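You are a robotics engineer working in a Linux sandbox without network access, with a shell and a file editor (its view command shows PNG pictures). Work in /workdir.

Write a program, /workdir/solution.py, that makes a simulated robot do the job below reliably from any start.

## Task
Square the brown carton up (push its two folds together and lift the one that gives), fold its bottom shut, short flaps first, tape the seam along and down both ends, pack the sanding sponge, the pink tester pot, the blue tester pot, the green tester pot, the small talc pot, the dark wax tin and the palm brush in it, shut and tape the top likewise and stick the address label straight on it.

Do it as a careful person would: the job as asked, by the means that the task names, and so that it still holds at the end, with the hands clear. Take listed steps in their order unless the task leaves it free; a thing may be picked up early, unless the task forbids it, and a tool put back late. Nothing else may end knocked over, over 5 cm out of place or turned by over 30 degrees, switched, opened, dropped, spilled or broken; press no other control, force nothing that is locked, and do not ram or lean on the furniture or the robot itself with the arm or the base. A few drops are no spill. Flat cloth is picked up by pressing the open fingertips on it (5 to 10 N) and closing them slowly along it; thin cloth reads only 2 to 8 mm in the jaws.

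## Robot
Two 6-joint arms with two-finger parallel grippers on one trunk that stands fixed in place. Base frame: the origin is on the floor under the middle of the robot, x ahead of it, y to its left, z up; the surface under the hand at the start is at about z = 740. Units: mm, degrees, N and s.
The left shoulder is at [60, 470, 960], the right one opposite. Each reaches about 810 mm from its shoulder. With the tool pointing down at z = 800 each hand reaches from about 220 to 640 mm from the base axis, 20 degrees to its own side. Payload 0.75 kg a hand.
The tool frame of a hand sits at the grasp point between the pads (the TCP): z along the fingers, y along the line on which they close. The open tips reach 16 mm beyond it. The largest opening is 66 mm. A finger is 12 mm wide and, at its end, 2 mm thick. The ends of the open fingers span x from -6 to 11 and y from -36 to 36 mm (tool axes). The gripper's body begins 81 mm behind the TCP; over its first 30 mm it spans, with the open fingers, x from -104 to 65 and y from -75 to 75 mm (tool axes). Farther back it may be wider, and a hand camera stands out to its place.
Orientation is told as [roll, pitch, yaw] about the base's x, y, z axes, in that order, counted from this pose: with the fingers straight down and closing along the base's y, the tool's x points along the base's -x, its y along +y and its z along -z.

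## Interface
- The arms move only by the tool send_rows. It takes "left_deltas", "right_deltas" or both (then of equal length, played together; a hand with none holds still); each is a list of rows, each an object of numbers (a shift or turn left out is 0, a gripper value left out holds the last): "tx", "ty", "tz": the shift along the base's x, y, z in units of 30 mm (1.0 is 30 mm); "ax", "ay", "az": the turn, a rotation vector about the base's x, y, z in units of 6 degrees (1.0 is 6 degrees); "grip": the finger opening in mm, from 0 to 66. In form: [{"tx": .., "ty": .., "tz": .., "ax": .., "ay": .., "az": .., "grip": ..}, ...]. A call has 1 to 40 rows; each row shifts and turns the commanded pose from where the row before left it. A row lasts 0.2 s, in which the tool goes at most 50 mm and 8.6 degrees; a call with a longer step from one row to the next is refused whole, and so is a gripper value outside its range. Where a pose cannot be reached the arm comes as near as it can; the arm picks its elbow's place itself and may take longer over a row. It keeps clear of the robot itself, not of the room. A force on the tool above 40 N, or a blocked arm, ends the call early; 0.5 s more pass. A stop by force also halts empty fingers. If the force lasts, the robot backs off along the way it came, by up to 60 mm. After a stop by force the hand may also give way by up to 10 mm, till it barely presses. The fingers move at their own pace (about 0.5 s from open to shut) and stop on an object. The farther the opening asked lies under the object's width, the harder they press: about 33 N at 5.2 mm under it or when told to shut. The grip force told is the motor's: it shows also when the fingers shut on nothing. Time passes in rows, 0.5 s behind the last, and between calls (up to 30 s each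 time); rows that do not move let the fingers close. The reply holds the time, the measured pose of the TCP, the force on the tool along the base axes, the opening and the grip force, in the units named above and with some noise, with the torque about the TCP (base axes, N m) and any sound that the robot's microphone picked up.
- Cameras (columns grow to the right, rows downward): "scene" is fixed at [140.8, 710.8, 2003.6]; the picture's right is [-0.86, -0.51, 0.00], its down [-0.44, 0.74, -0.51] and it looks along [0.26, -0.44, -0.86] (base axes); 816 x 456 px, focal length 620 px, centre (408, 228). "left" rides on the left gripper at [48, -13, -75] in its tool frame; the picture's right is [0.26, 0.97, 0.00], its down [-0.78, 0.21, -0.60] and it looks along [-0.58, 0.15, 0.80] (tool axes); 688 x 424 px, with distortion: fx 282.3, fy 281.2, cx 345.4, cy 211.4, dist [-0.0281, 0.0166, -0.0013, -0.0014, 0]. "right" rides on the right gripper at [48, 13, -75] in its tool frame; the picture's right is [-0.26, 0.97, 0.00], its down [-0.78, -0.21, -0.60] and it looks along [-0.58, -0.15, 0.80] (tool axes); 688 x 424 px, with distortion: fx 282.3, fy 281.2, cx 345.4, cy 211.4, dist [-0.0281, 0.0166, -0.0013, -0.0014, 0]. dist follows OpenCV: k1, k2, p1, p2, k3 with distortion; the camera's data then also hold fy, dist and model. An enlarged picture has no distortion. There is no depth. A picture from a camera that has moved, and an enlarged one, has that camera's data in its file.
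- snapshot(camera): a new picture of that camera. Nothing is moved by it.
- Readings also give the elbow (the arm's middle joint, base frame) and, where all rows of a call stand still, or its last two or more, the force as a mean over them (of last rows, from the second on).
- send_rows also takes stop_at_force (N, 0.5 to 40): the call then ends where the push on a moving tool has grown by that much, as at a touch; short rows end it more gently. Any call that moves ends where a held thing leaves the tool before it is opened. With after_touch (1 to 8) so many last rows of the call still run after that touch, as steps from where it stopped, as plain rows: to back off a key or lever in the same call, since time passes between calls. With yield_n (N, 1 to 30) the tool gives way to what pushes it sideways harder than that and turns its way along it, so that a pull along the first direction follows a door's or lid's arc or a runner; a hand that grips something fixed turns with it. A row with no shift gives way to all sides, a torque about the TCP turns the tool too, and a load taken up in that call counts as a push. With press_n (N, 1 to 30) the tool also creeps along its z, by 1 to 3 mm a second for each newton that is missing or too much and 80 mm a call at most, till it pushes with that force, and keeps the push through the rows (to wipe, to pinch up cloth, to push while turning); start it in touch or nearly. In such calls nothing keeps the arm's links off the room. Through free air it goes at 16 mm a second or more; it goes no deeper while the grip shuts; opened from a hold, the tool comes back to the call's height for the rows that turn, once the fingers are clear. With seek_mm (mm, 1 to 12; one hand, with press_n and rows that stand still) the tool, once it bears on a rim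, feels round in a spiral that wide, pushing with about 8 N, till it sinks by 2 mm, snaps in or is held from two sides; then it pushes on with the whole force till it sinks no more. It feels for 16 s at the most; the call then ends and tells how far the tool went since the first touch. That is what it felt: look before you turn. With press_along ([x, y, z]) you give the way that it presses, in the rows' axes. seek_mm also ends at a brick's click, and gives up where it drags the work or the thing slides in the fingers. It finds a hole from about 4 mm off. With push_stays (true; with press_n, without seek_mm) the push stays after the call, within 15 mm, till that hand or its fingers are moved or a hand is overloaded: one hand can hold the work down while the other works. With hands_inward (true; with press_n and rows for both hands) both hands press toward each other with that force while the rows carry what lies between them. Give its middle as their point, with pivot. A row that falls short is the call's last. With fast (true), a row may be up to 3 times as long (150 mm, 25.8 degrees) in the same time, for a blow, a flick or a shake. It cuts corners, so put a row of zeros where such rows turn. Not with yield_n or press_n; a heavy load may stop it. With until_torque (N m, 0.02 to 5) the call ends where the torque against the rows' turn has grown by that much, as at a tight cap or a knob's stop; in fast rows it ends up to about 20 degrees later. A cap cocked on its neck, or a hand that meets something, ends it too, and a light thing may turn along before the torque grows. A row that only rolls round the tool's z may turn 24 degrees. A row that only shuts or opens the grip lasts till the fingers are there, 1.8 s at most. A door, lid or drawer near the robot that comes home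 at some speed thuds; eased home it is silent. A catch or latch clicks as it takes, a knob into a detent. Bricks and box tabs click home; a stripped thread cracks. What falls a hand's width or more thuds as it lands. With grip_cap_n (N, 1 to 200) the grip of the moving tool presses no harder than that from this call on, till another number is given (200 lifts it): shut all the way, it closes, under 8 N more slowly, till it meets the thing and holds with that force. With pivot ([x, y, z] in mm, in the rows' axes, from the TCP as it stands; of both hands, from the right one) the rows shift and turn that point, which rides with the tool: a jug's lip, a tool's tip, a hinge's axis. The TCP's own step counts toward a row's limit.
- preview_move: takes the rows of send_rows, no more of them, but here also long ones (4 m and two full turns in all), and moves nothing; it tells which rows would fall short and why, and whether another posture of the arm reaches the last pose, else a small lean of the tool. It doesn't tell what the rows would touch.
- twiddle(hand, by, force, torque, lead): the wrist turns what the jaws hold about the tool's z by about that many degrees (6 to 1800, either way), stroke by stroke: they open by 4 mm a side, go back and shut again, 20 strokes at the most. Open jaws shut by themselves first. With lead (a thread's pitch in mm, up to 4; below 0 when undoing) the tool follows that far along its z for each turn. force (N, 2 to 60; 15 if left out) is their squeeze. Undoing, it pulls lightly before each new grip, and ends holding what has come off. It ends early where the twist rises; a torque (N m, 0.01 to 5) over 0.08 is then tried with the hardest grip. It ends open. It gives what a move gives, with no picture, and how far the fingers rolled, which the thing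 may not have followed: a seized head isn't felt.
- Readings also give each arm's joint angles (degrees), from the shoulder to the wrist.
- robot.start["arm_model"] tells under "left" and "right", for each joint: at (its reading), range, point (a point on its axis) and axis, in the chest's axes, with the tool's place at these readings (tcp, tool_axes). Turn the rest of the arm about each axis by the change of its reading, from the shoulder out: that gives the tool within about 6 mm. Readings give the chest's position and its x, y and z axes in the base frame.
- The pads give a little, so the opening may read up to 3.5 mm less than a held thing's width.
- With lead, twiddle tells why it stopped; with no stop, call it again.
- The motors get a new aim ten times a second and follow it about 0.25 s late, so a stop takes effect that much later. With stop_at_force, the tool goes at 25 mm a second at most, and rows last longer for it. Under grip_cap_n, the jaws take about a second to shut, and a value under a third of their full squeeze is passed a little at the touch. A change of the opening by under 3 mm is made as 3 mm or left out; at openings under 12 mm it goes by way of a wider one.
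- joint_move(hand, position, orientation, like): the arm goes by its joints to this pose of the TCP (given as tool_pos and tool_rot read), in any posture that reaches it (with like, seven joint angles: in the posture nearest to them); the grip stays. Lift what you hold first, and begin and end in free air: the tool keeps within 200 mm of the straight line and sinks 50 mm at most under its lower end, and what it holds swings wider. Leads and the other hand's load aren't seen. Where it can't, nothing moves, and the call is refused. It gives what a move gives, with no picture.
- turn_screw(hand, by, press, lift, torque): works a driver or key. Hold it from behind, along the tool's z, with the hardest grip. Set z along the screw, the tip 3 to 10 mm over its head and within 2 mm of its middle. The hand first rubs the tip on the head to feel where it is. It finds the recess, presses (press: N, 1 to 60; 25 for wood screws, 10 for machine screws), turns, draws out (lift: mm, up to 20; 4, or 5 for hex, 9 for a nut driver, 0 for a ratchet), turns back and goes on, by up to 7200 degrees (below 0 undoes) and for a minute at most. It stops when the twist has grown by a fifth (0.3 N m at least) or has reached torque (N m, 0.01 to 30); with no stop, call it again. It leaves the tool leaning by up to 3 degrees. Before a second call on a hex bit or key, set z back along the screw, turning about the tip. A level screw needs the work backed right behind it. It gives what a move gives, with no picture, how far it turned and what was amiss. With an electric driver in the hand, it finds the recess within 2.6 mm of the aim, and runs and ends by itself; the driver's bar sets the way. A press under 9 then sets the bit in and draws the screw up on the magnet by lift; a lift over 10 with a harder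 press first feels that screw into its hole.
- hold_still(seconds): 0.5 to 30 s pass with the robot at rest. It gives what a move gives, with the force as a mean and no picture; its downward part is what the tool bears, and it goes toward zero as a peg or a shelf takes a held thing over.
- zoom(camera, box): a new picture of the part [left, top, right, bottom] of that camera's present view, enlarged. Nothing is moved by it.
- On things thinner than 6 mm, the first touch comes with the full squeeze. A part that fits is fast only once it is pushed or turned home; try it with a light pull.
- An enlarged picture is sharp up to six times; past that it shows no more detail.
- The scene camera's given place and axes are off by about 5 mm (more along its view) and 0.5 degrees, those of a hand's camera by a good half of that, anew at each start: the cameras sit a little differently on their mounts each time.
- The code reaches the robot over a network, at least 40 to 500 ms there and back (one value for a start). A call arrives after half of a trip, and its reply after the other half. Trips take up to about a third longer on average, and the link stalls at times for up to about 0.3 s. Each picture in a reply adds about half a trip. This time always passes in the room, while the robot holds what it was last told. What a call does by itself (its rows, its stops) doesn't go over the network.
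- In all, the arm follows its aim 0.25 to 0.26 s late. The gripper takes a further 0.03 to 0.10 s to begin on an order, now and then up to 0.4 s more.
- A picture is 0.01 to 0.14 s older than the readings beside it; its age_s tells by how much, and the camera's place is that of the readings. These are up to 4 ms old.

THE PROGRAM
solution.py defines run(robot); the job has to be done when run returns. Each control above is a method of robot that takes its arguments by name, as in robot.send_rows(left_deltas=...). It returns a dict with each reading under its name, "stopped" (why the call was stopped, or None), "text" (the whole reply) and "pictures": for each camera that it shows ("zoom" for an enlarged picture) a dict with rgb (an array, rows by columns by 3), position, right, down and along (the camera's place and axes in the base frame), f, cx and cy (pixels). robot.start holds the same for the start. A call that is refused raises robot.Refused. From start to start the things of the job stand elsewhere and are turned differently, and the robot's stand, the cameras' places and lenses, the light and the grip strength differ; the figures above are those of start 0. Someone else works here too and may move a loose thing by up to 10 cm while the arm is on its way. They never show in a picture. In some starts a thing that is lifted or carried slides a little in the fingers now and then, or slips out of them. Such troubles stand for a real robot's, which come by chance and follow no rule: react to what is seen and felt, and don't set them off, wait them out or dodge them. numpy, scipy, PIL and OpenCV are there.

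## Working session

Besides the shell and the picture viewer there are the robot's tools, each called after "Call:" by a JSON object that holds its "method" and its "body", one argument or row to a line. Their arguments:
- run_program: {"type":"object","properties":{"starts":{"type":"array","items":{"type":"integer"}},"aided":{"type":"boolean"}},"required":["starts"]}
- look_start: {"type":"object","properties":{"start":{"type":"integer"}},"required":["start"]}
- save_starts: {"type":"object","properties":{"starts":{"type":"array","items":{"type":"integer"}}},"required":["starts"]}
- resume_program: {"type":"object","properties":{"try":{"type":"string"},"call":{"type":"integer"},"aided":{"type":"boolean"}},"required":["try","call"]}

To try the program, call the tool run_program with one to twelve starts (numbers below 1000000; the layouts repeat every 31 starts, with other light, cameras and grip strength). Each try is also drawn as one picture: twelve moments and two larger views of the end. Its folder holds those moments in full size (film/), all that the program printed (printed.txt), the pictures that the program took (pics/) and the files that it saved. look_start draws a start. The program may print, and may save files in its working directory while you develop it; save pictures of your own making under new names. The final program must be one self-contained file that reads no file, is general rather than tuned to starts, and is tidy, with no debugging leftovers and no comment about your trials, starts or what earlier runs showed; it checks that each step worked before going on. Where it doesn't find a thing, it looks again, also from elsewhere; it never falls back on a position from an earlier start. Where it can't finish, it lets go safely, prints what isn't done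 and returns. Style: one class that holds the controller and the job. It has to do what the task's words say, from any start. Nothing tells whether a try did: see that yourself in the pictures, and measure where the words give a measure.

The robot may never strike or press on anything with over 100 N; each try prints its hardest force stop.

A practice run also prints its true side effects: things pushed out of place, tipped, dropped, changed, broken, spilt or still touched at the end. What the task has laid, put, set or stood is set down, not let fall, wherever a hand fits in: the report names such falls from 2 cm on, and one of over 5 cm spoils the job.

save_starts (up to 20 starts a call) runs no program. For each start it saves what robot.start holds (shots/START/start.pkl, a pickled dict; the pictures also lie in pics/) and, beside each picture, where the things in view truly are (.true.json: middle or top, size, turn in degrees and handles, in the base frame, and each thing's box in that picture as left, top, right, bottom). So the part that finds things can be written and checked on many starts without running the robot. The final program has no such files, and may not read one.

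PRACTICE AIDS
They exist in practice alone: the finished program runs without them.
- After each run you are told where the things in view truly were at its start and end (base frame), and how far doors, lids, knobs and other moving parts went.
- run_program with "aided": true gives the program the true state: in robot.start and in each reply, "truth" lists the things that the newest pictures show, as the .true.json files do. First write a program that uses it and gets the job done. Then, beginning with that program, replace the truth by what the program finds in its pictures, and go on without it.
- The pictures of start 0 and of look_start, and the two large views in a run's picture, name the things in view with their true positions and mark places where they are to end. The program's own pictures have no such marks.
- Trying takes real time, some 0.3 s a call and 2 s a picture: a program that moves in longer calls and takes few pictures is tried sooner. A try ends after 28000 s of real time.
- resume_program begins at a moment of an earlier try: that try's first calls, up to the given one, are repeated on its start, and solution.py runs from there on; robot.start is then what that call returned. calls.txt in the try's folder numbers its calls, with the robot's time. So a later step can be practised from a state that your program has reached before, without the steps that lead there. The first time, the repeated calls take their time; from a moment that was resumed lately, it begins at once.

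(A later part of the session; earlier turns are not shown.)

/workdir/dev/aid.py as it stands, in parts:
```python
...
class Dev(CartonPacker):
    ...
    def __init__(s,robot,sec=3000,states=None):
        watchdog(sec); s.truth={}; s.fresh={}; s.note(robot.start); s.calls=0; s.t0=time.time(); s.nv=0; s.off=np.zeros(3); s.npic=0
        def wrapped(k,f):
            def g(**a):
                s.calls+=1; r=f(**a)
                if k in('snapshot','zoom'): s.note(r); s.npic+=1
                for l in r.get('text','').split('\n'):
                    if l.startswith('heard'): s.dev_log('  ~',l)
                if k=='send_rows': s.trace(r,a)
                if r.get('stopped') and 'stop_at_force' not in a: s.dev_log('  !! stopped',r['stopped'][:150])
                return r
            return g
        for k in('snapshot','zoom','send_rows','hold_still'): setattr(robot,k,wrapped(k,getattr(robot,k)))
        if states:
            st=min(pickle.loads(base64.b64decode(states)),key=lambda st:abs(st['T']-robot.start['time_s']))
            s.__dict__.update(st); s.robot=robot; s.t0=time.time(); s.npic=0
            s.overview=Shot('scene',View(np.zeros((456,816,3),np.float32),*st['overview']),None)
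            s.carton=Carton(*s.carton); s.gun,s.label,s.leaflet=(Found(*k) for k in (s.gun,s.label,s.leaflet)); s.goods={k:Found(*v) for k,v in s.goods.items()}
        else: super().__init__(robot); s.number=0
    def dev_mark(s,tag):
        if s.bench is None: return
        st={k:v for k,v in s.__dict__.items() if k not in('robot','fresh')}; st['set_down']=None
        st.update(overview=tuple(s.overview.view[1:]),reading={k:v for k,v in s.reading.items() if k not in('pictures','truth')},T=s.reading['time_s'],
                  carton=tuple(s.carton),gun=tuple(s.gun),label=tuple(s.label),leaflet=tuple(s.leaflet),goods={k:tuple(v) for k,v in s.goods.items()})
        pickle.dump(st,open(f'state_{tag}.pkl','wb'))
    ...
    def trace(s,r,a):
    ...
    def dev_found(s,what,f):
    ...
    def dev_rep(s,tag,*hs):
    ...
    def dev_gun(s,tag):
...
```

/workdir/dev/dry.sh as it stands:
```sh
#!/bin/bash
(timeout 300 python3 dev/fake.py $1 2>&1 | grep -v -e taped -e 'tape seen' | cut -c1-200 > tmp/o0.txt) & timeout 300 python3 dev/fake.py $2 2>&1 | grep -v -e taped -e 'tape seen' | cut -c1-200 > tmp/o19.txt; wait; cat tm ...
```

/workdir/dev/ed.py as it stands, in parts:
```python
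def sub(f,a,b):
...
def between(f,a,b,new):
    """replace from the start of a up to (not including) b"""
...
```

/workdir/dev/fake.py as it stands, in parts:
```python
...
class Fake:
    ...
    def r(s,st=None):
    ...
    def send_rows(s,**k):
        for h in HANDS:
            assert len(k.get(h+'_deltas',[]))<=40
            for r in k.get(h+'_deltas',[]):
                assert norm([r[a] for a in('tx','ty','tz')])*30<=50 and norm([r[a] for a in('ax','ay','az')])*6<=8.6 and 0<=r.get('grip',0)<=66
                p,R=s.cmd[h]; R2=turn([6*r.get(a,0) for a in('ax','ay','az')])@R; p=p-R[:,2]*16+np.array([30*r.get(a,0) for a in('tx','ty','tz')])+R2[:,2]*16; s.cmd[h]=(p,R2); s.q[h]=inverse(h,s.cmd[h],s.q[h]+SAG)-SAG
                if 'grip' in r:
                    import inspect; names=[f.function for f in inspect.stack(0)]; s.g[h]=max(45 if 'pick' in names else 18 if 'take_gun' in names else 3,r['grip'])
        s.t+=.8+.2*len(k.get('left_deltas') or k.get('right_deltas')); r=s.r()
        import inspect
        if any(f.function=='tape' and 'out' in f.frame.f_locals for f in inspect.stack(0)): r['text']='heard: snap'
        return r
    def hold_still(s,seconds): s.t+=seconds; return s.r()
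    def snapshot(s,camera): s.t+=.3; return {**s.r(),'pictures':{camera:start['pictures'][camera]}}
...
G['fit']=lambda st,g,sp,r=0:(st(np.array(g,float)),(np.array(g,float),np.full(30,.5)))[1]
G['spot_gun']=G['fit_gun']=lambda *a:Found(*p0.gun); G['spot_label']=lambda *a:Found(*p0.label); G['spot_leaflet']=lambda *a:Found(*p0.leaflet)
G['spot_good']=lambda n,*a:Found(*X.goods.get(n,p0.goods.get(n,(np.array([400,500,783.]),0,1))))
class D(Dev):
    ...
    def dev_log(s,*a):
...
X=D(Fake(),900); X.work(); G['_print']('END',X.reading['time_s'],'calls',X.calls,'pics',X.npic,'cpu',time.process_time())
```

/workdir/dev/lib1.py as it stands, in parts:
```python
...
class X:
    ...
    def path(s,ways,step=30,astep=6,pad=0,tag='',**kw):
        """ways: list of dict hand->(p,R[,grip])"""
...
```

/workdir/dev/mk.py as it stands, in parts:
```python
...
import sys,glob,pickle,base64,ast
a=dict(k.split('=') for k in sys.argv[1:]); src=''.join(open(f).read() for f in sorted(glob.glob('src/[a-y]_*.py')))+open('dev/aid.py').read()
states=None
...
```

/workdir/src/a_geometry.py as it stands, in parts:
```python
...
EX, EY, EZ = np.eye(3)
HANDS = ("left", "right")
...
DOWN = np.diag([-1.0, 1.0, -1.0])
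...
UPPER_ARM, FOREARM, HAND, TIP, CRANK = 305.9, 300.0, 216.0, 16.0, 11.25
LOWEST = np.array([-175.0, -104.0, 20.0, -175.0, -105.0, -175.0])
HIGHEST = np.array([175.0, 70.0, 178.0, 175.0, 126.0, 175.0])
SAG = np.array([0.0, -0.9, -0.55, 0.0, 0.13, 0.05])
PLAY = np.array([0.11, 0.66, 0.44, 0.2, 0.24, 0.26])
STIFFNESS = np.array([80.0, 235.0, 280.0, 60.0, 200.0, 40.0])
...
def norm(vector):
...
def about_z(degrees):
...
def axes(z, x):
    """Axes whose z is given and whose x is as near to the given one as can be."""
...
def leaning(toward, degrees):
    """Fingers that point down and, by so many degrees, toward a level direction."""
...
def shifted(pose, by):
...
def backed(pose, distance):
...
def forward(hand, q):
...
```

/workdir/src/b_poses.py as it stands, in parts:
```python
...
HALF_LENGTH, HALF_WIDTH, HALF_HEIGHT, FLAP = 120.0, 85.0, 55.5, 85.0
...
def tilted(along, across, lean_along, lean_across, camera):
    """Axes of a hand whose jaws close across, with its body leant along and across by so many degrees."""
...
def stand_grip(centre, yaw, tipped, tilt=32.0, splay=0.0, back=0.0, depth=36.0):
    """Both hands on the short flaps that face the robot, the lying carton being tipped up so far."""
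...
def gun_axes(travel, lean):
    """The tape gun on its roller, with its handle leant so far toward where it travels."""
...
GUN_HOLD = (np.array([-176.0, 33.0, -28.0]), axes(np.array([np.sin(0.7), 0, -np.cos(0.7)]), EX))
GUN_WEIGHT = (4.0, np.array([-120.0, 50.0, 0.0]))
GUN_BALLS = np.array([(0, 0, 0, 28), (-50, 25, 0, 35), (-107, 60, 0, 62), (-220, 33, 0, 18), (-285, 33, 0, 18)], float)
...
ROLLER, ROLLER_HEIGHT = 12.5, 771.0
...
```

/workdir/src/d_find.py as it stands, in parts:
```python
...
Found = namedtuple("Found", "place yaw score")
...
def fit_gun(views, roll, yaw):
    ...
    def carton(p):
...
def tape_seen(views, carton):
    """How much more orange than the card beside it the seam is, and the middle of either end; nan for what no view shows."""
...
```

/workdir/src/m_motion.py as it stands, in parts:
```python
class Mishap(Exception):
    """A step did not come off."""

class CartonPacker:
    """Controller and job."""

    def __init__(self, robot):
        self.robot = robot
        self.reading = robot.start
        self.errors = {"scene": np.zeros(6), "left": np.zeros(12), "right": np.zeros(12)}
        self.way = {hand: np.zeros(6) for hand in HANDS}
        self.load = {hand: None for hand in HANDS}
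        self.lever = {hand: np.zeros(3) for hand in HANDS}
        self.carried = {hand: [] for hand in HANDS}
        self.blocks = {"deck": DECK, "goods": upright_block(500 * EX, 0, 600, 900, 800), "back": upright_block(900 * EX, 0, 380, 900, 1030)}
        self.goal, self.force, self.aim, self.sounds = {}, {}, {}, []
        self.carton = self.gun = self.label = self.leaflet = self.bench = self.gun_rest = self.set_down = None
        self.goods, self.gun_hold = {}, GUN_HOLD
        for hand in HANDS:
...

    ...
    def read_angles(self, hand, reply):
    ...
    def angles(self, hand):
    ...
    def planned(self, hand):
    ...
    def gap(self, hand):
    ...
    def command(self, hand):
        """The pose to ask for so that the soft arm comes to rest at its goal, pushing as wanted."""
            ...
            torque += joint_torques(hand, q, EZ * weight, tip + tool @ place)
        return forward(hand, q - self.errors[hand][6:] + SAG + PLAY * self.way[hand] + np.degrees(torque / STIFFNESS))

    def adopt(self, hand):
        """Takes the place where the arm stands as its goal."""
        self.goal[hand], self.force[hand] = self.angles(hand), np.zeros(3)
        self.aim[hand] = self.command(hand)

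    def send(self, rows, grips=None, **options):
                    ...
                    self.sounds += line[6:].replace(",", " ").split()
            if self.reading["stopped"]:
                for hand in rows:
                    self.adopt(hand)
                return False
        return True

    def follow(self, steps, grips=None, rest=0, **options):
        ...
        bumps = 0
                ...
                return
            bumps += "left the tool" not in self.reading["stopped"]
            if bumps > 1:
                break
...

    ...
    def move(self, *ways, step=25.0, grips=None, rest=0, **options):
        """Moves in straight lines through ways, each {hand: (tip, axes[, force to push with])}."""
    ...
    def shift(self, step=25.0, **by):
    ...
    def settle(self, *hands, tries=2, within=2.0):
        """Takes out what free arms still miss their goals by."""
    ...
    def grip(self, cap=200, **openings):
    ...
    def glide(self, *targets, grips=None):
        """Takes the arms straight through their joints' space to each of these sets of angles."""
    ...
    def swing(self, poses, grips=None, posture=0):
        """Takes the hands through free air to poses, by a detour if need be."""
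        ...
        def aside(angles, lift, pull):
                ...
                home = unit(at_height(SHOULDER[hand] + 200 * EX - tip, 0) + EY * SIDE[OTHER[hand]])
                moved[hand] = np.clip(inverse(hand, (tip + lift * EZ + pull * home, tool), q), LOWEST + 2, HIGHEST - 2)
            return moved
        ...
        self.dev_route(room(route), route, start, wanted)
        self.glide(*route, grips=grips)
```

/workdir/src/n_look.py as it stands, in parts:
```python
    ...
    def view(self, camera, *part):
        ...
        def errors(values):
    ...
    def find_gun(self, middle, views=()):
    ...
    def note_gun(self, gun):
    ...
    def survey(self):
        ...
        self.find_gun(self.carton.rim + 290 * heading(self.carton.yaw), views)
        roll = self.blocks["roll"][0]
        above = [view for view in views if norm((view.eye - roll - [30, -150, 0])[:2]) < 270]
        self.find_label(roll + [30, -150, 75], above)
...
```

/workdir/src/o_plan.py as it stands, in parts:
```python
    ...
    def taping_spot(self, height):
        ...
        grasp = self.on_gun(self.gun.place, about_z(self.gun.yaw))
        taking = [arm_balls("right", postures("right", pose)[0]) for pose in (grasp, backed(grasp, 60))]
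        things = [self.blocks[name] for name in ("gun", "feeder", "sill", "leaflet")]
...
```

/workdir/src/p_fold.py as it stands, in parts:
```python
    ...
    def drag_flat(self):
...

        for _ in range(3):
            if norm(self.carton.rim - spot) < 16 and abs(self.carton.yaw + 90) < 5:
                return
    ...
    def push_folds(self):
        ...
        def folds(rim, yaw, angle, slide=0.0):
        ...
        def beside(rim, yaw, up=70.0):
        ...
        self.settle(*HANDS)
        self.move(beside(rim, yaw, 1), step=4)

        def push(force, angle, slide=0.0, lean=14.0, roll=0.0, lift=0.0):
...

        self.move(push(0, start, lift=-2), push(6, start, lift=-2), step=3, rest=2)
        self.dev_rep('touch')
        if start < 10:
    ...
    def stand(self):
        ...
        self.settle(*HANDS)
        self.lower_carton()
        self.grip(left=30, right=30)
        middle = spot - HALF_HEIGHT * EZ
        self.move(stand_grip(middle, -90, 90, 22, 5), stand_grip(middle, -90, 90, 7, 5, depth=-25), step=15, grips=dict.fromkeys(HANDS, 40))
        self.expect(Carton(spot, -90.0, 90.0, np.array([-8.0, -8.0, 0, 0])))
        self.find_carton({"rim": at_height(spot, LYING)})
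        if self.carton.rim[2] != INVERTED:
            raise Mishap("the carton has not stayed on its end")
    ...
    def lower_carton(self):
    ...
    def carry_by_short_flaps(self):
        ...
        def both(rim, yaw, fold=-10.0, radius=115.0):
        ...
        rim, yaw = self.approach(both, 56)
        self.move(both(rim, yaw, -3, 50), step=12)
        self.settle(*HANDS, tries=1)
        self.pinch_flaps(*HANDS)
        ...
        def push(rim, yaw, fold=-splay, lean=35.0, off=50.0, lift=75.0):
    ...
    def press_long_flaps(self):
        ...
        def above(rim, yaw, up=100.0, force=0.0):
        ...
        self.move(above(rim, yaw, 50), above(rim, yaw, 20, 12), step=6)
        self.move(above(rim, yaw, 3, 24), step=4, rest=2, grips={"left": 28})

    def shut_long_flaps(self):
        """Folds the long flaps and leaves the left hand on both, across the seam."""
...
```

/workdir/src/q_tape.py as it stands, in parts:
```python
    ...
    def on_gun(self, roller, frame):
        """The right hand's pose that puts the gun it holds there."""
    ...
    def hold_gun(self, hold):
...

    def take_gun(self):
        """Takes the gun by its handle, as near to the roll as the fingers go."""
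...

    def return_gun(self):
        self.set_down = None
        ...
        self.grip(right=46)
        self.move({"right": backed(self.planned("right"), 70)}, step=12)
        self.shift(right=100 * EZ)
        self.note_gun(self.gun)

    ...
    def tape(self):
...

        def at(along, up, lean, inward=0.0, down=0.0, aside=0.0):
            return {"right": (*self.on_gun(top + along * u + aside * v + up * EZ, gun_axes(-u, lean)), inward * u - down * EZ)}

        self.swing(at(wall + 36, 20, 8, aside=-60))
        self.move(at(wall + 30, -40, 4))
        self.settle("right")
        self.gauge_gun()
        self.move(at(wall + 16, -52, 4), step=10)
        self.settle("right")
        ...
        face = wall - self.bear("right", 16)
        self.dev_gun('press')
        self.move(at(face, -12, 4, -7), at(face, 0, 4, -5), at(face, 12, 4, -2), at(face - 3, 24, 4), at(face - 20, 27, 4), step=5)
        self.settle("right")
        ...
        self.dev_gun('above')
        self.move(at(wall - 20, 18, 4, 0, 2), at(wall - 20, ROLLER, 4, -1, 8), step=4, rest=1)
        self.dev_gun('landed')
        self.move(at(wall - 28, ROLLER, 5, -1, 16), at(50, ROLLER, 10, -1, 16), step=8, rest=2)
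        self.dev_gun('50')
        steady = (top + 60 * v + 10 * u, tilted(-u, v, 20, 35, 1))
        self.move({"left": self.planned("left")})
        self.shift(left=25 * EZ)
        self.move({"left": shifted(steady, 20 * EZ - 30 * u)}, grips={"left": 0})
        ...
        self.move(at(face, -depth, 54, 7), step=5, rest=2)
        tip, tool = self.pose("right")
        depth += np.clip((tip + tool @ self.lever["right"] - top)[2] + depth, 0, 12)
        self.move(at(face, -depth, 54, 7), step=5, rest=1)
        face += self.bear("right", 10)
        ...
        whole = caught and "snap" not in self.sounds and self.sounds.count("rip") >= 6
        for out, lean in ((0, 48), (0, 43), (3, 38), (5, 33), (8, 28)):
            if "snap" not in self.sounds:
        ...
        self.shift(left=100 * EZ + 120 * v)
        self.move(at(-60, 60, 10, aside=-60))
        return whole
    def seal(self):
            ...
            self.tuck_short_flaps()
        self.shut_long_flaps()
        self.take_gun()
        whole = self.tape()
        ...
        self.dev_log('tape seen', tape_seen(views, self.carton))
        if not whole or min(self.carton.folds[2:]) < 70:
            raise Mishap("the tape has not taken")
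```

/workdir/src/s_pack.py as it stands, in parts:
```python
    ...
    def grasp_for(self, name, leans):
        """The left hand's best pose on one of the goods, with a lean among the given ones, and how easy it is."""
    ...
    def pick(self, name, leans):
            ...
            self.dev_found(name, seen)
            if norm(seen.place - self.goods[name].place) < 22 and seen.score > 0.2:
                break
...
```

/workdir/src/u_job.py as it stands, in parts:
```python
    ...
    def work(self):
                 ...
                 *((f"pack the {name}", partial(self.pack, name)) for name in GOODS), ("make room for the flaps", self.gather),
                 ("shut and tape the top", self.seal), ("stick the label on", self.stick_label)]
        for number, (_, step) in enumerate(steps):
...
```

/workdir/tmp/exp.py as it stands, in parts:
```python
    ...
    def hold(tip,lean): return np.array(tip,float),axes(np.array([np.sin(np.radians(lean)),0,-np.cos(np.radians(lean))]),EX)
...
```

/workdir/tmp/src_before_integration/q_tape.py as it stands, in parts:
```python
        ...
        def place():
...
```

```bash
cd /workdir && cat dev/ed.py && python3 - <<'E'
import sys; sys.path.insert(0,'dev')
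from ed import *
# ---- motion
sub('m','''class CartonPacker:''','''class Blocked(Mishap):
    """The robot would not go where it was sent."""


class CartonPacker:''')
sub('m','''        return forward(hand, q - self.errors[hand][6:] + SAG + PLAY * self.way[hand] + np.degrees(torque / STIFFNESS))
''','''        asked = q - self.errors[hand][6:] + SAG + PLAY * self.way[hand] + np.degrees(torque / STIFFNESS)
        return forward(hand, np.clip(asked, LOWEST + 1.5, HIGHEST - 1.5))
''')
sub('m','''        self.goal[hand], self.force[hand] = self.angles(hand), np.zeros(3)
        self.aim[hand] = self.command(hand)
''','''        self.goal[hand] = self.angles(hand)
        self.aim[hand] = forward(hand, self.read_angles(hand, self.reading)) if self.reading.get("stopped") else self.command(hand)
        self.force[hand] = np.zeros(3)
''')
sub('m','''self.goal, self.force, self.aim, self.sounds = {}, {}, {}, []''','''self.force = {hand: np.zeros(3) for hand in HANDS}
        self.goal, self.aim, self.sounds = {}, {}, []''')
sub('m','''self.bench = self.gun_rest = self.set_down = None''','''self.bench = None
        self.gun_home = self.gun_rest = self.set_down = None''')
sub('m','''            if self.reading["stopped"]:
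                for hand in rows:
                    self.adopt(hand)
                return False
''','''            if self.reading["stopped"] or "out of reach" in self.reading["text"]:
                for hand in rows:
                    self.adopt(hand)
                return False
''')
sub('m','''                return
            bumps += "left the tool"''','''                return
            if not self.reading["stopped"]:
                if max(np.abs(q - self.goal[hand]).max() for hand, (q, _) in steps[-1].items()) < 3:
                    return
                raise Blocked("an arm cannot get there")
            bumps += "left the tool"''')
sub('m','''LOWEST + 2, HIGHEST - 2)''','''LOWEST + 6, HIGHEST - 6)''')
sub('m','''        self.glide(*route, grips=grips)
''','''        try:
            self.glide(*route, grips=grips)
        except Blocked:
            self.leave_way_to_robot(end)

    def leave_way_to_robot(self, angles):
        """Has the robot find its own way to these joint angles, for one arm after the other."""
        for hand in list(angles) * 2:
            if hand in angles:
                self.goal[hand], before = angles[hand], self.goal[hand]
                tip, tool = aim = self.command(hand)
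                try:
                    self.reading = self.robot.joint_move(
                        hand=hand, position=(tip - TIP * tool[:, 2]).tolist(), like=np.insert(angles[hand], 2, 0).tolist(),
                        orientation=Rotation.from_matrix(tool @ DOWN).as_euler("xyz", degrees=True).tolist())
                except self.robot.Refused:
                    self.goal[hand] = before
                    continue
                self.aim[hand] = aim
                if self.reading["stopped"] or np.abs(self.angles(hand) - angles.pop(hand)).max() > 15:
                    self.adopt(hand)
                    raise Blocked("an arm has not got there")
        if angles:
            raise Blocked("there is no way there")
''')
# ---- fold
sub('p','''        self.move(beside(rim, yaw, 1), step=4)
''','''        self.move(beside(rim, yaw, 3.5), step=4)
''')
sub('p','''        self.move(push(0, start, lift=-2), push(6, start, lift=-2), step=3, rest=2)
''','''        touching = {hand: shifted(pose[:2], 3 * EZ) for hand, pose in push(0, start).items()}
        self.move(touching, push(6, start, lift=-2), step=3, rest=2)
''')
sub('p','''        self.lower_carton()
        self.grip(left=30, right=30)
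        middle = spot - HALF_HEIGHT * EZ
''','''        middle = spot - HALF_HEIGHT * EZ
        self.move(stand_grip(middle - EZ, -90, 90, tilt, 20), step=4, rest=1)
        self.set_down = None
        self.grip(left=30, right=30)
''')
sub('p','''        self.move(both(rim, yaw, -3, 50), step=12)
        self.settle(*HANDS, tries=1)''','''        self.move(both(rim, yaw, -3, 50), step=12)
        self.settle(*HANDS)''')
sub('p','''above(rim, yaw, 3, 24)''','''above(rim, yaw, 3, 20)''')
# ---- gun
between('q','    def take_gun(self):','    def return_gun','''    def grasp_gun(self, hold):
        """Closes the right hand on the lying gun's handle."""
        def over(back, up):
            frame = about_z(self.gun.yaw)
            return {"right": (self.gun.place + frame @ (hold[0] + [-back, 0, up]), frame @ hold[1])}

        self.swing(over(25, 125), {"right": 46})
        seen = fit_gun([self.view("right"), self.view("scene", self.blocks["roll"][0], 200)], self.blocks["roll"][0], self.gun.yaw)
        self.dev_found('tape gun', seen)
        if seen.score > 0.18 and norm(seen.place - self.gun.place) < 20:
            self.note_gun(seen)
        else:
            self.find_gun(self.blocks["roll"][0])
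            self.swing(over(25, 125), {"right": 46})
        self.move(over(12, 62), step=15)
        self.settle("right")
        self.move(over(12, 25), over(3, 8), step=10)
        self.settle("right")
        self.move(over(0, 1), step=4)
        self.grip(right=0)
        self.dev_rep('gun', 'right')
        if not 10 < self.gap("right") < 26:
            raise Mishap("the hand has missed the gun's handle")

    def slide_gun(self, place, yaw):
        """Slides the lying gun to another place, with the hand upright."""
        self.grasp_gun(GUN_SLIDE)
        pose = (place + about_z(yaw) @ GUN_SLIDE[0] + EZ, about_z(yaw) @ GUN_SLIDE[1])
        self.move({"right": shifted(self.planned("right"), 3 * EZ)}, {"right": shifted(pose, 3 * EZ)}, step=8)
        self.settle("right")
        self.move({"right": pose}, step=4)
        self.grip(right=46)
        self.note_gun(Found(place, yaw, self.gun.score))
        self.shift(right=120 * EZ - 15 * EX)

    def draw_gun_out(self):
        """Slides a gun that lies too near to the robot's body for the hand to take it aslant."""
        lacking = GUN_NEAREST - self.gun.place[0]
        if lacking > 0:
            self.slide_gun(self.gun.place + (lacking + 10) * EX, self.gun.yaw)

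    def put_gun_back(self):
        self.find_gun(self.blocks["roll"][0])
        if norm(self.gun.place - self.gun_home.place) > 20:
            self.slide_gun(*self.gun_home[:2])

    def take_gun(self):
        """Takes the gun by its handle, as near to the roll as the fingers go."""
        self.grasp_gun(GUN_HOLD)
        self.gun_rest, self.set_down = self.planned("right"), self.return_gun
        self.hold_gun(GUN_HOLD)
        del self.blocks["roll"], self.blocks["gun"]
        self.move({"right": shifted(self.gun_rest, 30 * EZ)}, {"right": shifted(self.gun_rest, 150 * EZ - 30 * EY)}, step=15)

''')
sub('q','''        self.move({"right": backed(self.planned("right"), 70)}, step=12)
        self.shift(right=100 * EZ)
''','''        self.shift(12, right=25 * EZ - 14 * EX)
        self.shift(right=125 * EZ - 10 * EX)
''')
sub('b','''GUN_WEIGHT =''','''GUN_SLIDE = (np.array([-195.0, 33.0, -20.0]), axes(leaning(EX, 8), EX))
GUN_NEAREST = 546.0
GUN_WEIGHT =''')
sub('n','''        roll = self.blocks["roll"][0]
        above''','''        self.gun_home, roll = self.gun, self.blocks["roll"][0]
        above''')
sub('q','''        def at(along, up, lean, inward=0.0, down=0.0, aside=0.0):
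            return {"right": (*self.on_gun(top + along * u + aside * v + up * EZ, gun_axes(-u, lean)), inward * u - down * EZ)}
''','''        def at(along, up, lean, inward=0.0, down=0.0, aside=0.0):
            roller = top + along * u + (aside + 0.3 * down) * v + up * EZ
            return {"right": (*self.on_gun(roller, gun_axes(-u, lean)), inward * u - down * EZ)}

        def height():
            tip, tool = self.pose("right")
            return (tip + tool @ self.lever["right"] - top)[2]
''')
sub('q','''at(face - 3, 24, 4), at(face - 20, 27, 4), step=5)''','''at(face - 3, 24, 4), at(landing, 27, 4), step=5)''')
sub('q','''        self.dev_gun('press')
''','''        landing = (wall + face) / 2 - 27
        self.dev_gun('press')
''')
sub('q','''        self.move(at(wall - 20, 18, 4, 0, 2), at(wall - 20, ROLLER, 4, -1, 8), step=4, rest=1)''','''        self.move(at(landing, 18, 4, 0, 2), at(landing - 2, ROLLER, 4, -1, 8), step=4, rest=1)''')
sub('q','''at(wall - 28, ROLLER, 5, -1, 16)''','''at(landing - 10, ROLLER, 5, -1, 16)''')
sub('q','''        steady = (top + 60 * v + 10 * u, tilted(-u, v, 20, 35, 1))
''','''        steady = (top + 60 * v + 10 * u, tilted(-u, v, 20, 35, 1))
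        top = top + np.clip(height() - ROLLER + 4, 0, 12) * EZ
''')
between('q','''        tip, tool = self.pose("right")
        depth +=''','''        self.move(at(face, -depth, 54, 7), step=5, rest=1)''','''        depth += np.clip(height() + depth, 0, 12)
''')
between('q','''        for out, lean in ((0, 48)''','''        self.move({"left": self.planned("left")})
        self.shift(left=100''','''        self.move(*(at(face - out, -depth, lean, 4) for out, lean in ((0, 48), (3, 38), (8, 28))), step=5, rest=2)
        self.move(at(-wall - 35, -depth + 10, 38), step=8)
        self.move(at(-wall - 35, 45, 25), step=12)
        whole = whole and "snap" in self.sounds
        self.dev_gun('off')
''')
sub('q','''self.move(at(-60, 60, 10, aside=-60))''','''self.move(at(-60, 60, 10, aside=-60), step=15)''')
sub('q','''        self.shut_long_flaps()
        self.take_gun()''','''        self.draw_gun_out()
        self.shut_long_flaps()
        self.take_gun()''')
sub('q','''        if not whole or min(self.carton.folds[2:]) < 70:''','''        if not whole or min(self.carton.folds[2:]) < 70 or np.any(tape_seen(views, self.carton) < 0.04):''')
sub('u','''("stick the label on", self.stick_label)]''','''("stick the label on", self.stick_label), ("put the gun back", self.put_gun_back)]''')
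sub('s','''        for _ in range(3):
            _, grasp = self.grasp_for(name, leans)''','''        for tolerance in (22 if good.banded else 10, 22, 22):
            _, grasp = self.grasp_for(name, leans)''')
sub('s','''< 22 and seen.score > 0.2''','''< tolerance and seen.score > 0.2''')
s=open('dev/aid.py').read()
s=s.replace("                if k=='send_rows': s.trace(r,a)\n","                if k=='send_rows': s.trace(r,a)\n                for kk in r:\n                    if 'out of reach' in kk: s.dev_log('  !! short',kk[:5],r[kk][:120],[f.name for f in traceback.extract_stack()[-7:-3]])\n")
s=s.replace("for k in('snapshot','zoom','send_rows','hold_still')","for k in('snapshot','zoom','send_rows','hold_still','joint_move')")
s=s.replace("s.gun,s.label,s.leaflet=(Found(*k) for k in (s.gun,s.label,s.leaflet))","s.gun,s.label,s.leaflet,s.gun_home=(Found(*k) for k in (s.gun,s.label,s.leaflet,s.gun_home))").replace("gun=tuple(s.gun),","gun=tuple(s.gun),gun_home=tuple(s.gun_home),")
open('dev/aid.py','w').write(s)
s=open('dev/fake.py').read()
s=s.replace("18 if 'take_gun' in names","18 if 'grasp_gun' in names").replace("'out' in f.frame.f_locals","'whole' in f.frame.f_locals").replace("    def hold_still","    def joint_move(s,**k): raise s.Refused()\n    def hold_still")
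s=s.replace("G['spot_gun']=G['fit_gun']=lambda *a:Found(*p0.gun);","G['tape_seen']=lambda *a:np.ones(3); G['spot_gun']=G['fit_gun']=lambda *a:X.gun or Found(*p0.gun);")
open('dev/fake.py','w').write(s)
E
grep -n "taking\|backed(grasp" src/o_plan.py; sed -i 's/for pose in (grasp, backed(grasp, 60))\]/for pose in (grasp, shifted(grasp, 62 * EZ - 12 * EX))]/' src/o_plan.py; python3 dev/mk.py sec=2400 fails=4; dev/dry.sh 6 19; grep -n "def leaning" -A4 src/a_geometry.py
```

```text
def sub(f,a,b):
    f='src/'+[k for k in __import__('os').listdir('src') if k.startswith(f+'_')][0] if len(f)==1 else f
    s=open(f).read(); assert s.count(a)==1,(f,s.count(a),a); open(f,'w').write(s.replace(a,b))
def between(f,a,b,new):
    """replace from the start of a up to (not including) b"""
    f='src/'+[k for k in __import__('os').listdir('src') if k.startswith(f+'_')][0] if len(f)==1 else f
    s=open(f).read(); assert s.count(a)==1,(f,s.count(a),a); i=s.index(a); j=s.index(b,i) if b else len(s); open(f,'w').write(s[:i]+new+s[j:])
16:        taking = [arm_balls("right", postures("right", pose)[0]) for pose in (grasp, backed(grasp, 60))]
27:            least = min(room - 12, *((block_distance(centres, block) - radii).min() for centres, radii in taking))
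 113 relocate palm brush [396. 178. 783.] [343.  229.2 783. ] 37.28380738371489
 195 tilt 48 4.4434084392896125
 351 taping spot 370 -70 -35 35.661799200777786
 8
1055 label plan (39, -15, -40.0) 8.574122748519926
END 1186.8 calls 514 pics 138 cpu 8.543160293
 107 relocate sanding sponge [485. 250. 765.] [403.  465.2 765. ] 38.84832899522731
 132 relocate pink tester pot [224. 267. 784.] [319.  525.2 784. ] 34.80712917159519
 156 relocate green tester pot [542. -66. 784.] [451.  285.2 784. ] 28.27414681594709
 182 relocate dark wax tin [324. 304. 766.] [247.  477.2 766. ] 28.566240617940643
 266 tilt 52 -29.542706720115348
 276   !! limit right [ 32.2  53.   30.2  49.6 128.2  43.2] ['persist', 'persist', 'stand', 'move']
 282   !! limit right [ 32.2  52.8  31.3  49.1 127.6  42.3] ['persist', 'persist', 'stand', 'move']
 413 taping spot 380 -20 -30 30.32468239806143
 807 relocate small talc pot [223. 360. 784.] [403.  477.2 784. ] 38.84620
 991 taping spot 420 -40 -40 4.561935979545865
1149 label plan (46, -20, -40.0) -0.14525042125218768
END 1285.0 calls 560 pics 142 cpu 9.00129574
86:def leaning(toward, degrees):
87-    """Fingers that point down and, by so many degrees, toward a level direction."""
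88-    c, s = cos_sin(degrees)
89-    return -EZ * c + toward * s
90-
```

```bash
cd /workdir && sed -n 1,101p src/d_find.py; sed -n 129,160p src/d_find.py
```

```text
def ramp(values, low, high):
    return np.clip((values - low) / (high - low), 0, 1)


def hued(plan, hue, strength):
    """How well each point of a plan has a hue (0 is reddish, 110 green, -130 blue) of at least some strength."""
    red, green, blue = np.moveaxis(plan / (plan.mean(axis=-1, keepdims=True) + 1e-3), -1, 0)
    a, b = red - green, (red + green) / 2 - blue
    return ramp(np.hypot(a, b), strength / 2, strength) * ramp(np.abs(wrap(np.degrees(np.arctan2(b, a)) - hue)), 22, 10)


def lightness(plan):
    """A plan's brightness, with broad shadows taken out."""
    light = plan.mean(axis=-1)
    return light / np.clip(cv2.medianBlur((light * 100).clip(0, 255).astype(np.uint8), 61) / 100, 0.5, 1).astype(np.float32)


def whiteness(plan):
    return ramp(lightness(plan), 1.2, 1.5) * ramp(np.ptp(plan, axis=-1) / (plan.mean(axis=-1) + 1e-3), 0.3, 0.2)


def cover(image, extent, shape, yaw=0.0):
    """The mean of a plan's image over shape(along, across), laid at each of its points."""
    grid = np.arange(-extent, extent + 1, PLAN_STEP)
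    c, s = cos_sin(yaw)
    kernel = shape(grid[:, None] * c + grid * s, grid * c - grid[:, None] * s).astype(np.float32)
    return cv2.filter2D(image.astype(np.float32), -1, kernel / kernel.sum(), borderType=cv2.BORDER_REPLICATE)


def disc(image, inner, outer):
    return cover(image, 60, lambda a, b: (np.hypot(a, b) >= inner) & (np.hypot(a, b) < outer))


def border(image, length, width, inner, outer, yaw):
    """The mean over a band that runs round a rectangle, from inner to outer beyond its edge."""
    def band(a, b):
        beyond = np.maximum(np.abs(a) - length / 2, np.abs(b) - width / 2)
        return (beyond >= inner) & (beyond < outer)

    return cover(image, 2 * int(np.hypot(length, width) / 4 + outer + 2), band, yaw)


Found = namedtuple("Found", "place yaw score")


def best_of(points, score, yaws=(0.0,)):
    """The point of a plan and the yaw at which score(yaw) is highest."""
    maps = [score(yaw) for yaw in yaws]
    k = np.argmax([image.max() for image in maps])
    return Found(points[np.unravel_index(np.argmax(maps[k]), maps[k].shape)], float(yaws[k]), float(maps[k].max()))


def spot_good(name, views, middle, half, allowed):
    """One of the goods, by its top; allowed(points) tells where it can be."""
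    good = GOODS[name]
    points, plan = ground_plan(views, middle, half, TABLE + good.height)
    white, free = whiteness(plan), allowed(points)
    if good.hue is None:
        bluish = np.clip((plan[..., 2] - plan[..., 0]) / (plan.mean(axis=-1) + 1e-3), -0.04, 0.08) * 4
        plain = free * ramp(disc(ramp(np.ptp(plan, axis=-1) / (plan.mean(axis=-1) + 1e-3), 0.15, 0.3), 0, 24), 0.3, 0.1)

        def sponge(yaw):
            ends, sides = (cover(bluish, 54, lambda a, b: (np.abs(np.abs(a) - 35) < 8) & (np.abs(b) < 22), yaw + k) for k in (0, 90))
            return plain * (border(white, 50, 50, -10, 0, yaw) - border(white, 50, 50, 0, 10, yaw) + ends - sides)

        return best_of(points, sponge, np.arange(-90, 90, 6))
    own, radius = hued(plan, good.hue, good.strength), good.width / 2
    if good.banded:
        top, needs = np.maximum(own, white), ramp(disc(own, 0, radius), 0, 0.25) * ramp(disc(white, 0, radius), -0.05, 0.15)
    else:
        top, needs = own, ramp(disc(white, 0, radius), 0.25, 0.1)
    return best_of(points, lambda _: free * needs * (disc(top, 0, radius) - disc(top, radius, radius + 9)))


def discs(name, found):
    """Middles and radii of discs that cover one of the goods."""
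    if GOODS[name].hue is None:
        return [(found.place + side * 22 * heading(found.yaw), 32.0) for side in (-1, 1)]
    return [(found.place, GOODS[name].width / 2)]


def spot_label(views, middle, half):
    points, plan = ground_plan(views, middle, half, LABEL_HEIGHT)
    light = np.log(plan.min(axis=-1) + 0.2)
    return best_of(points, lambda yaw: border(light, 114, 76, -6, 0, yaw) - border(light, 114, 76, 0, 6, yaw), np.arange(-30, 31, 1.5))


def spot_leaflet(views, middle, half):
    """The middle of the leaflet's lower edge."""
    points, plan = ground_plan(views, middle, half + 260, TABLE)
    white = whiteness(plan)

    def foot(yaw):
        on = cover(white, 260, lambda a, b: (a > 0) & (a < 20) & (np.abs(b) < 210), yaw)
        return on - cover(white, 260, lambda a, b: (np.abs(a) < 20) & (np.abs(b) < 250) & ((a < 0) | (np.abs(b) > 210)), yaw)

    return best_of(points, lambda yaw: foot(yaw) * (np.abs(points - middle)[..., :2].max(axis=-1) < half), np.arange(-12, 13, 2))


def seek_carton(views, guess, radius, turns=(0,)):
    """The carton, shifted and turned to where it best covers what is brown."""
    height = guess.rim[2] + (HALF_WIDTH * cos_sin(guess.skew)[1] if guess.rim[2] == LYING else 0)
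    turned = [guess._replace(yaw=guess.yaw + by) for by in turns]
    sought = [seek([Sight(view, solids_of(carton), None) for view in views], looks_brown, height, radius, radius / 12) for carton in turned]
    best = np.argmax([score for _, score in sought])
    return turned[best]._replace(rim=guess.rim + sought[best][0])


def fit_carton(views, guess):
    """The carton as it best fits the views, and the share of its outline that fits."""
    def carton(p):
        return Carton(at_height(p, guess.rim[2]), p[2], p[3], p[4:])

    lying = guess.rim[2] == LYING
    spread = [15, 15, 6, 3 if not lying else 10 if guess.skew > 10 else 0.5] + [0 if lying else 12] * 4
    values, shares = fit(lambda p: [Sight(view, solids_of(carton(p)), brownness) for view in views],
                         [*guess.rim[:2], guess.yaw, guess.skew, *guess.folds], spread, (40, 30, 20, 12, 6, 3, 3))
    return carton(values), float(np.mean(np.sort(shares)[len(shares) // 3:]))


def likeliest(views, cartons):
    """The number of the carton that covers most brown and least else in the views; the first has the benefit of a doubt."""
    scores = -600.0 * np.sign(np.arange(len(cartons)))
    for view in views:
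        light = view.rgb.sum(axis=-1)
        evidence = np.where(brownness(view.rgb) > 0.11, 1.0, -3.0 * (light > 0.7 * np.median(light[light > 30])))
        scale = view.f / norm(cartons[0].rim - view.eye)
        scores += [evidence[silhouette(view, solids_of(carton)) > 0].sum() / scale**2 for carton in cartons]
    return int(np.argmax(scores))
```

```bash
cd /workdir && ls src dev && wc -l src/* && cat src/t_label.py src/u_job.py
```

```text
dev:
L.py
V.py
aid.py
aid_old.py
an1.py
an2.py
at.py
cal1.py
cal2.py
dry.sh
e.py
e1.py
ed.py
fake.py
gun.py
kin.py
lay.py
lg.sh
lib0.py
lib1.py
mk.py
mk.sh
mont.py
ops.py
ortho.py
sq.py

src:
a_geometry.py
b_poses.py
c_vision.py
d_find.py
m_motion.py
n_look.py
o_plan.py
p_fold.py
q_tape.py
r_turn.py
s_pack.py
t_label.py
u_job.py
   181 src/a_geometry.py
   147 src/b_poses.py
   224 src/c_vision.py
   175 src/d_find.py
   252 src/m_motion.py
   203 src/n_look.py
    58 src/o_plan.py
   278 src/p_fold.py
   176 src/q_tape.py
    31 src/r_turn.py
   163 src/s_pack.py
    69 src/t_label.py
    45 src/u_job.py
  2002 total

    # ---- Labelling ----

    def label_plan(self):
        """The pitch and slant at which to nip the label, and the yaw along the seam at which to lay it."""
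        def worth(pitch, slant, yaw):
            ahead, along = heading(self.label.yaw), heading(yaw)
            peeling = [label_grip(self.label.place - back * ahead + up * EZ, self.label.yaw, pitch, slant) for back, up in ((66, 0), (120, 70), (120, 120))]
            laying = [label_grip(self.carton.rim - back * along + up * EZ, yaw, 24, slant) for back, up in ((60, 18), (45, 80), (110, 40))]
            return min(25, self.ease("right", peeling, 1, ("goods", "feeder", "arm")) + 10,
                       self.ease("right", laying, 1, ("goods", "carton", "arm"))) - abs(slant) / 8 - pitch / 3

        plan = max(product((25, 32, 39, 46), range(-45, 46, 5), (self.carton.yaw, self.carton.yaw + 180)), key=lambda plan: worth(*plan))
        self.dev_log('label plan', plan, worth(*plan))
        return plan

    def peel_label(self, pitch, slant):
        """Takes the label by the end that overhangs its feeder and draws it off."""
        middle, yaw, _ = self.label

        def nip(back, up=0.0):
            return {"right": label_grip(middle - (LABEL_HALF - 11 + back) * heading(yaw) + up * EZ, yaw, pitch, slant)}

        self.swing(nip(45, 60), {"right": 30}, posture=1)
        self.move(nip(28), step=15)
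        self.settle("right")
        self.dev_see('before', middle, 120)
        self.move(nip(0), step=6)
        self.settle("right", tries=1)
        self.grip(right=0)
        self.dev_see('held', middle, 120)
        self.move(nip(35, 18), nip(75, 70), step=5)
        self.move(nip(75, 120), step=12)
        self.dev_see('peeled', middle + [-100, 0, 80], 170)

    def stick_label(self):
        """Lays the label, free end first, along the seam, lets go and dabs it down."""
        self.find_label(self.label.place)
        pitch, slant, yaw = self.label_plan()
        self.peel_label(pitch, slant)
        ahead, across = level_axes(yaw)
        top = self.carton.rim + 3.5 * EZ - 0.5 * abs(slant) * ahead

        def nip(along, up):
            return {"right": label_grip(top + along * ahead + up * EZ, yaw, 24, slant)}

        def dab(along, aside=0.0, up=0.0, force=0.0):
            tip = top + along * ahead + aside * across + up * EZ
            return {"left": (tip, reaching("left", tip, 42), -force * EZ)}

        self.swing(nip(-30, 130), posture=1)
        self.move(nip(-30, 75), step=15)
        self.settle("right")
        self.move(nip(-32, 50), nip(-38, 30), nip(-43, 14), step=6)
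        self.dev_see('laid', top, 170)
        self.swing(dab(35, 0, 60), {"left": 0})
        self.move(dab(35), dab(35, force=10), step=6, rest=2)
        self.dev_see('pressed', top, 170)
        self.grip(right=12)
        self.move(nip(-75, 12), step=4)
        self.move(nip(-110, 80))
        self.park("right")
        dabs = [(5, 0), (-22, 0), (-48, 0), (-45, 26), (0, 26), (48, 26), (48, -26), (0, -26), (-45, -26)]
        self.move(dab(35), dab(35, 0, 20), step=8)
        for place in dabs:
            self.move(dab(*place, 20), dab(*place), dab(*place, 0, 8), dab(*place), dab(*place, 20), step=8)
        self.shift(left=100 * EZ)
        self.dev_see('done', top, 170)
        self.dev_label(self.find_carton())

    # ---- The job ----

    def let_go(self):
        """Sets down what the hands hold, opens them and draws them back."""
        for hand in HANDS:
            self.goal[hand], self.force[hand] = self.angles(hand), np.zeros(3)
        for ease_off in (lambda: self.set_down and self.set_down(),
                         lambda: self.grip(**{hand: min(self.gap(hand) + 24, 66) for hand in HANDS}),
                         lambda: self.move({hand: backed(self.planned(hand), 45) for hand in HANDS}, step=10),
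                         lambda: self.shift(**{hand: max(1040 - self.planned(hand)[0][2], 0) * EZ for hand in HANDS})):
            with suppress(Mishap, self.robot.Refused):
                ease_off()

    def persist(self, step):
        """Tries a step up to three times; tells whether it came off."""
        for attempt in range(3):
            try:
                if attempt and self.bench is not None:
                    self.find_carton({"folds": np.zeros(4)})
                step()
                return True
            except (Mishap, self.robot.Refused) as mishap:
                print("Trouble:", mishap)
                self.dev_see('trouble')
                self.let_go()
        return False

    def work(self):
        steps = [("find the things", self.survey), ("square the carton up", self.square_up), ("stand it bottom up", self.stand),
                 ("crease the bottom's short flaps", self.crease_short_flaps), ("shut and tape the bottom", self.seal),
                 ("turn the carton over", self.turn_over), ("spread the top's flaps", self.spread_flaps),
                 *((f"pack the {name}", partial(self.pack, name)) for name in GOODS), ("make room for the flaps", self.gather),
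                 ("shut and tape the top", self.seal), ("stick the label on", self.stick_label), ("put the gun back", self.put_gun_back)]
        for number, (_, step) in enumerate(steps):
            if self.dev_skip(number, _): continue
            if not self.persist(step):
                print("Not done:", "; ".join(what for what, _ in steps[number:]))
                break
        with suppress(Mishap, self.robot.Refused):
            self.park(*HANDS)


def run(robot):
    CartonPacker(robot).work()
```

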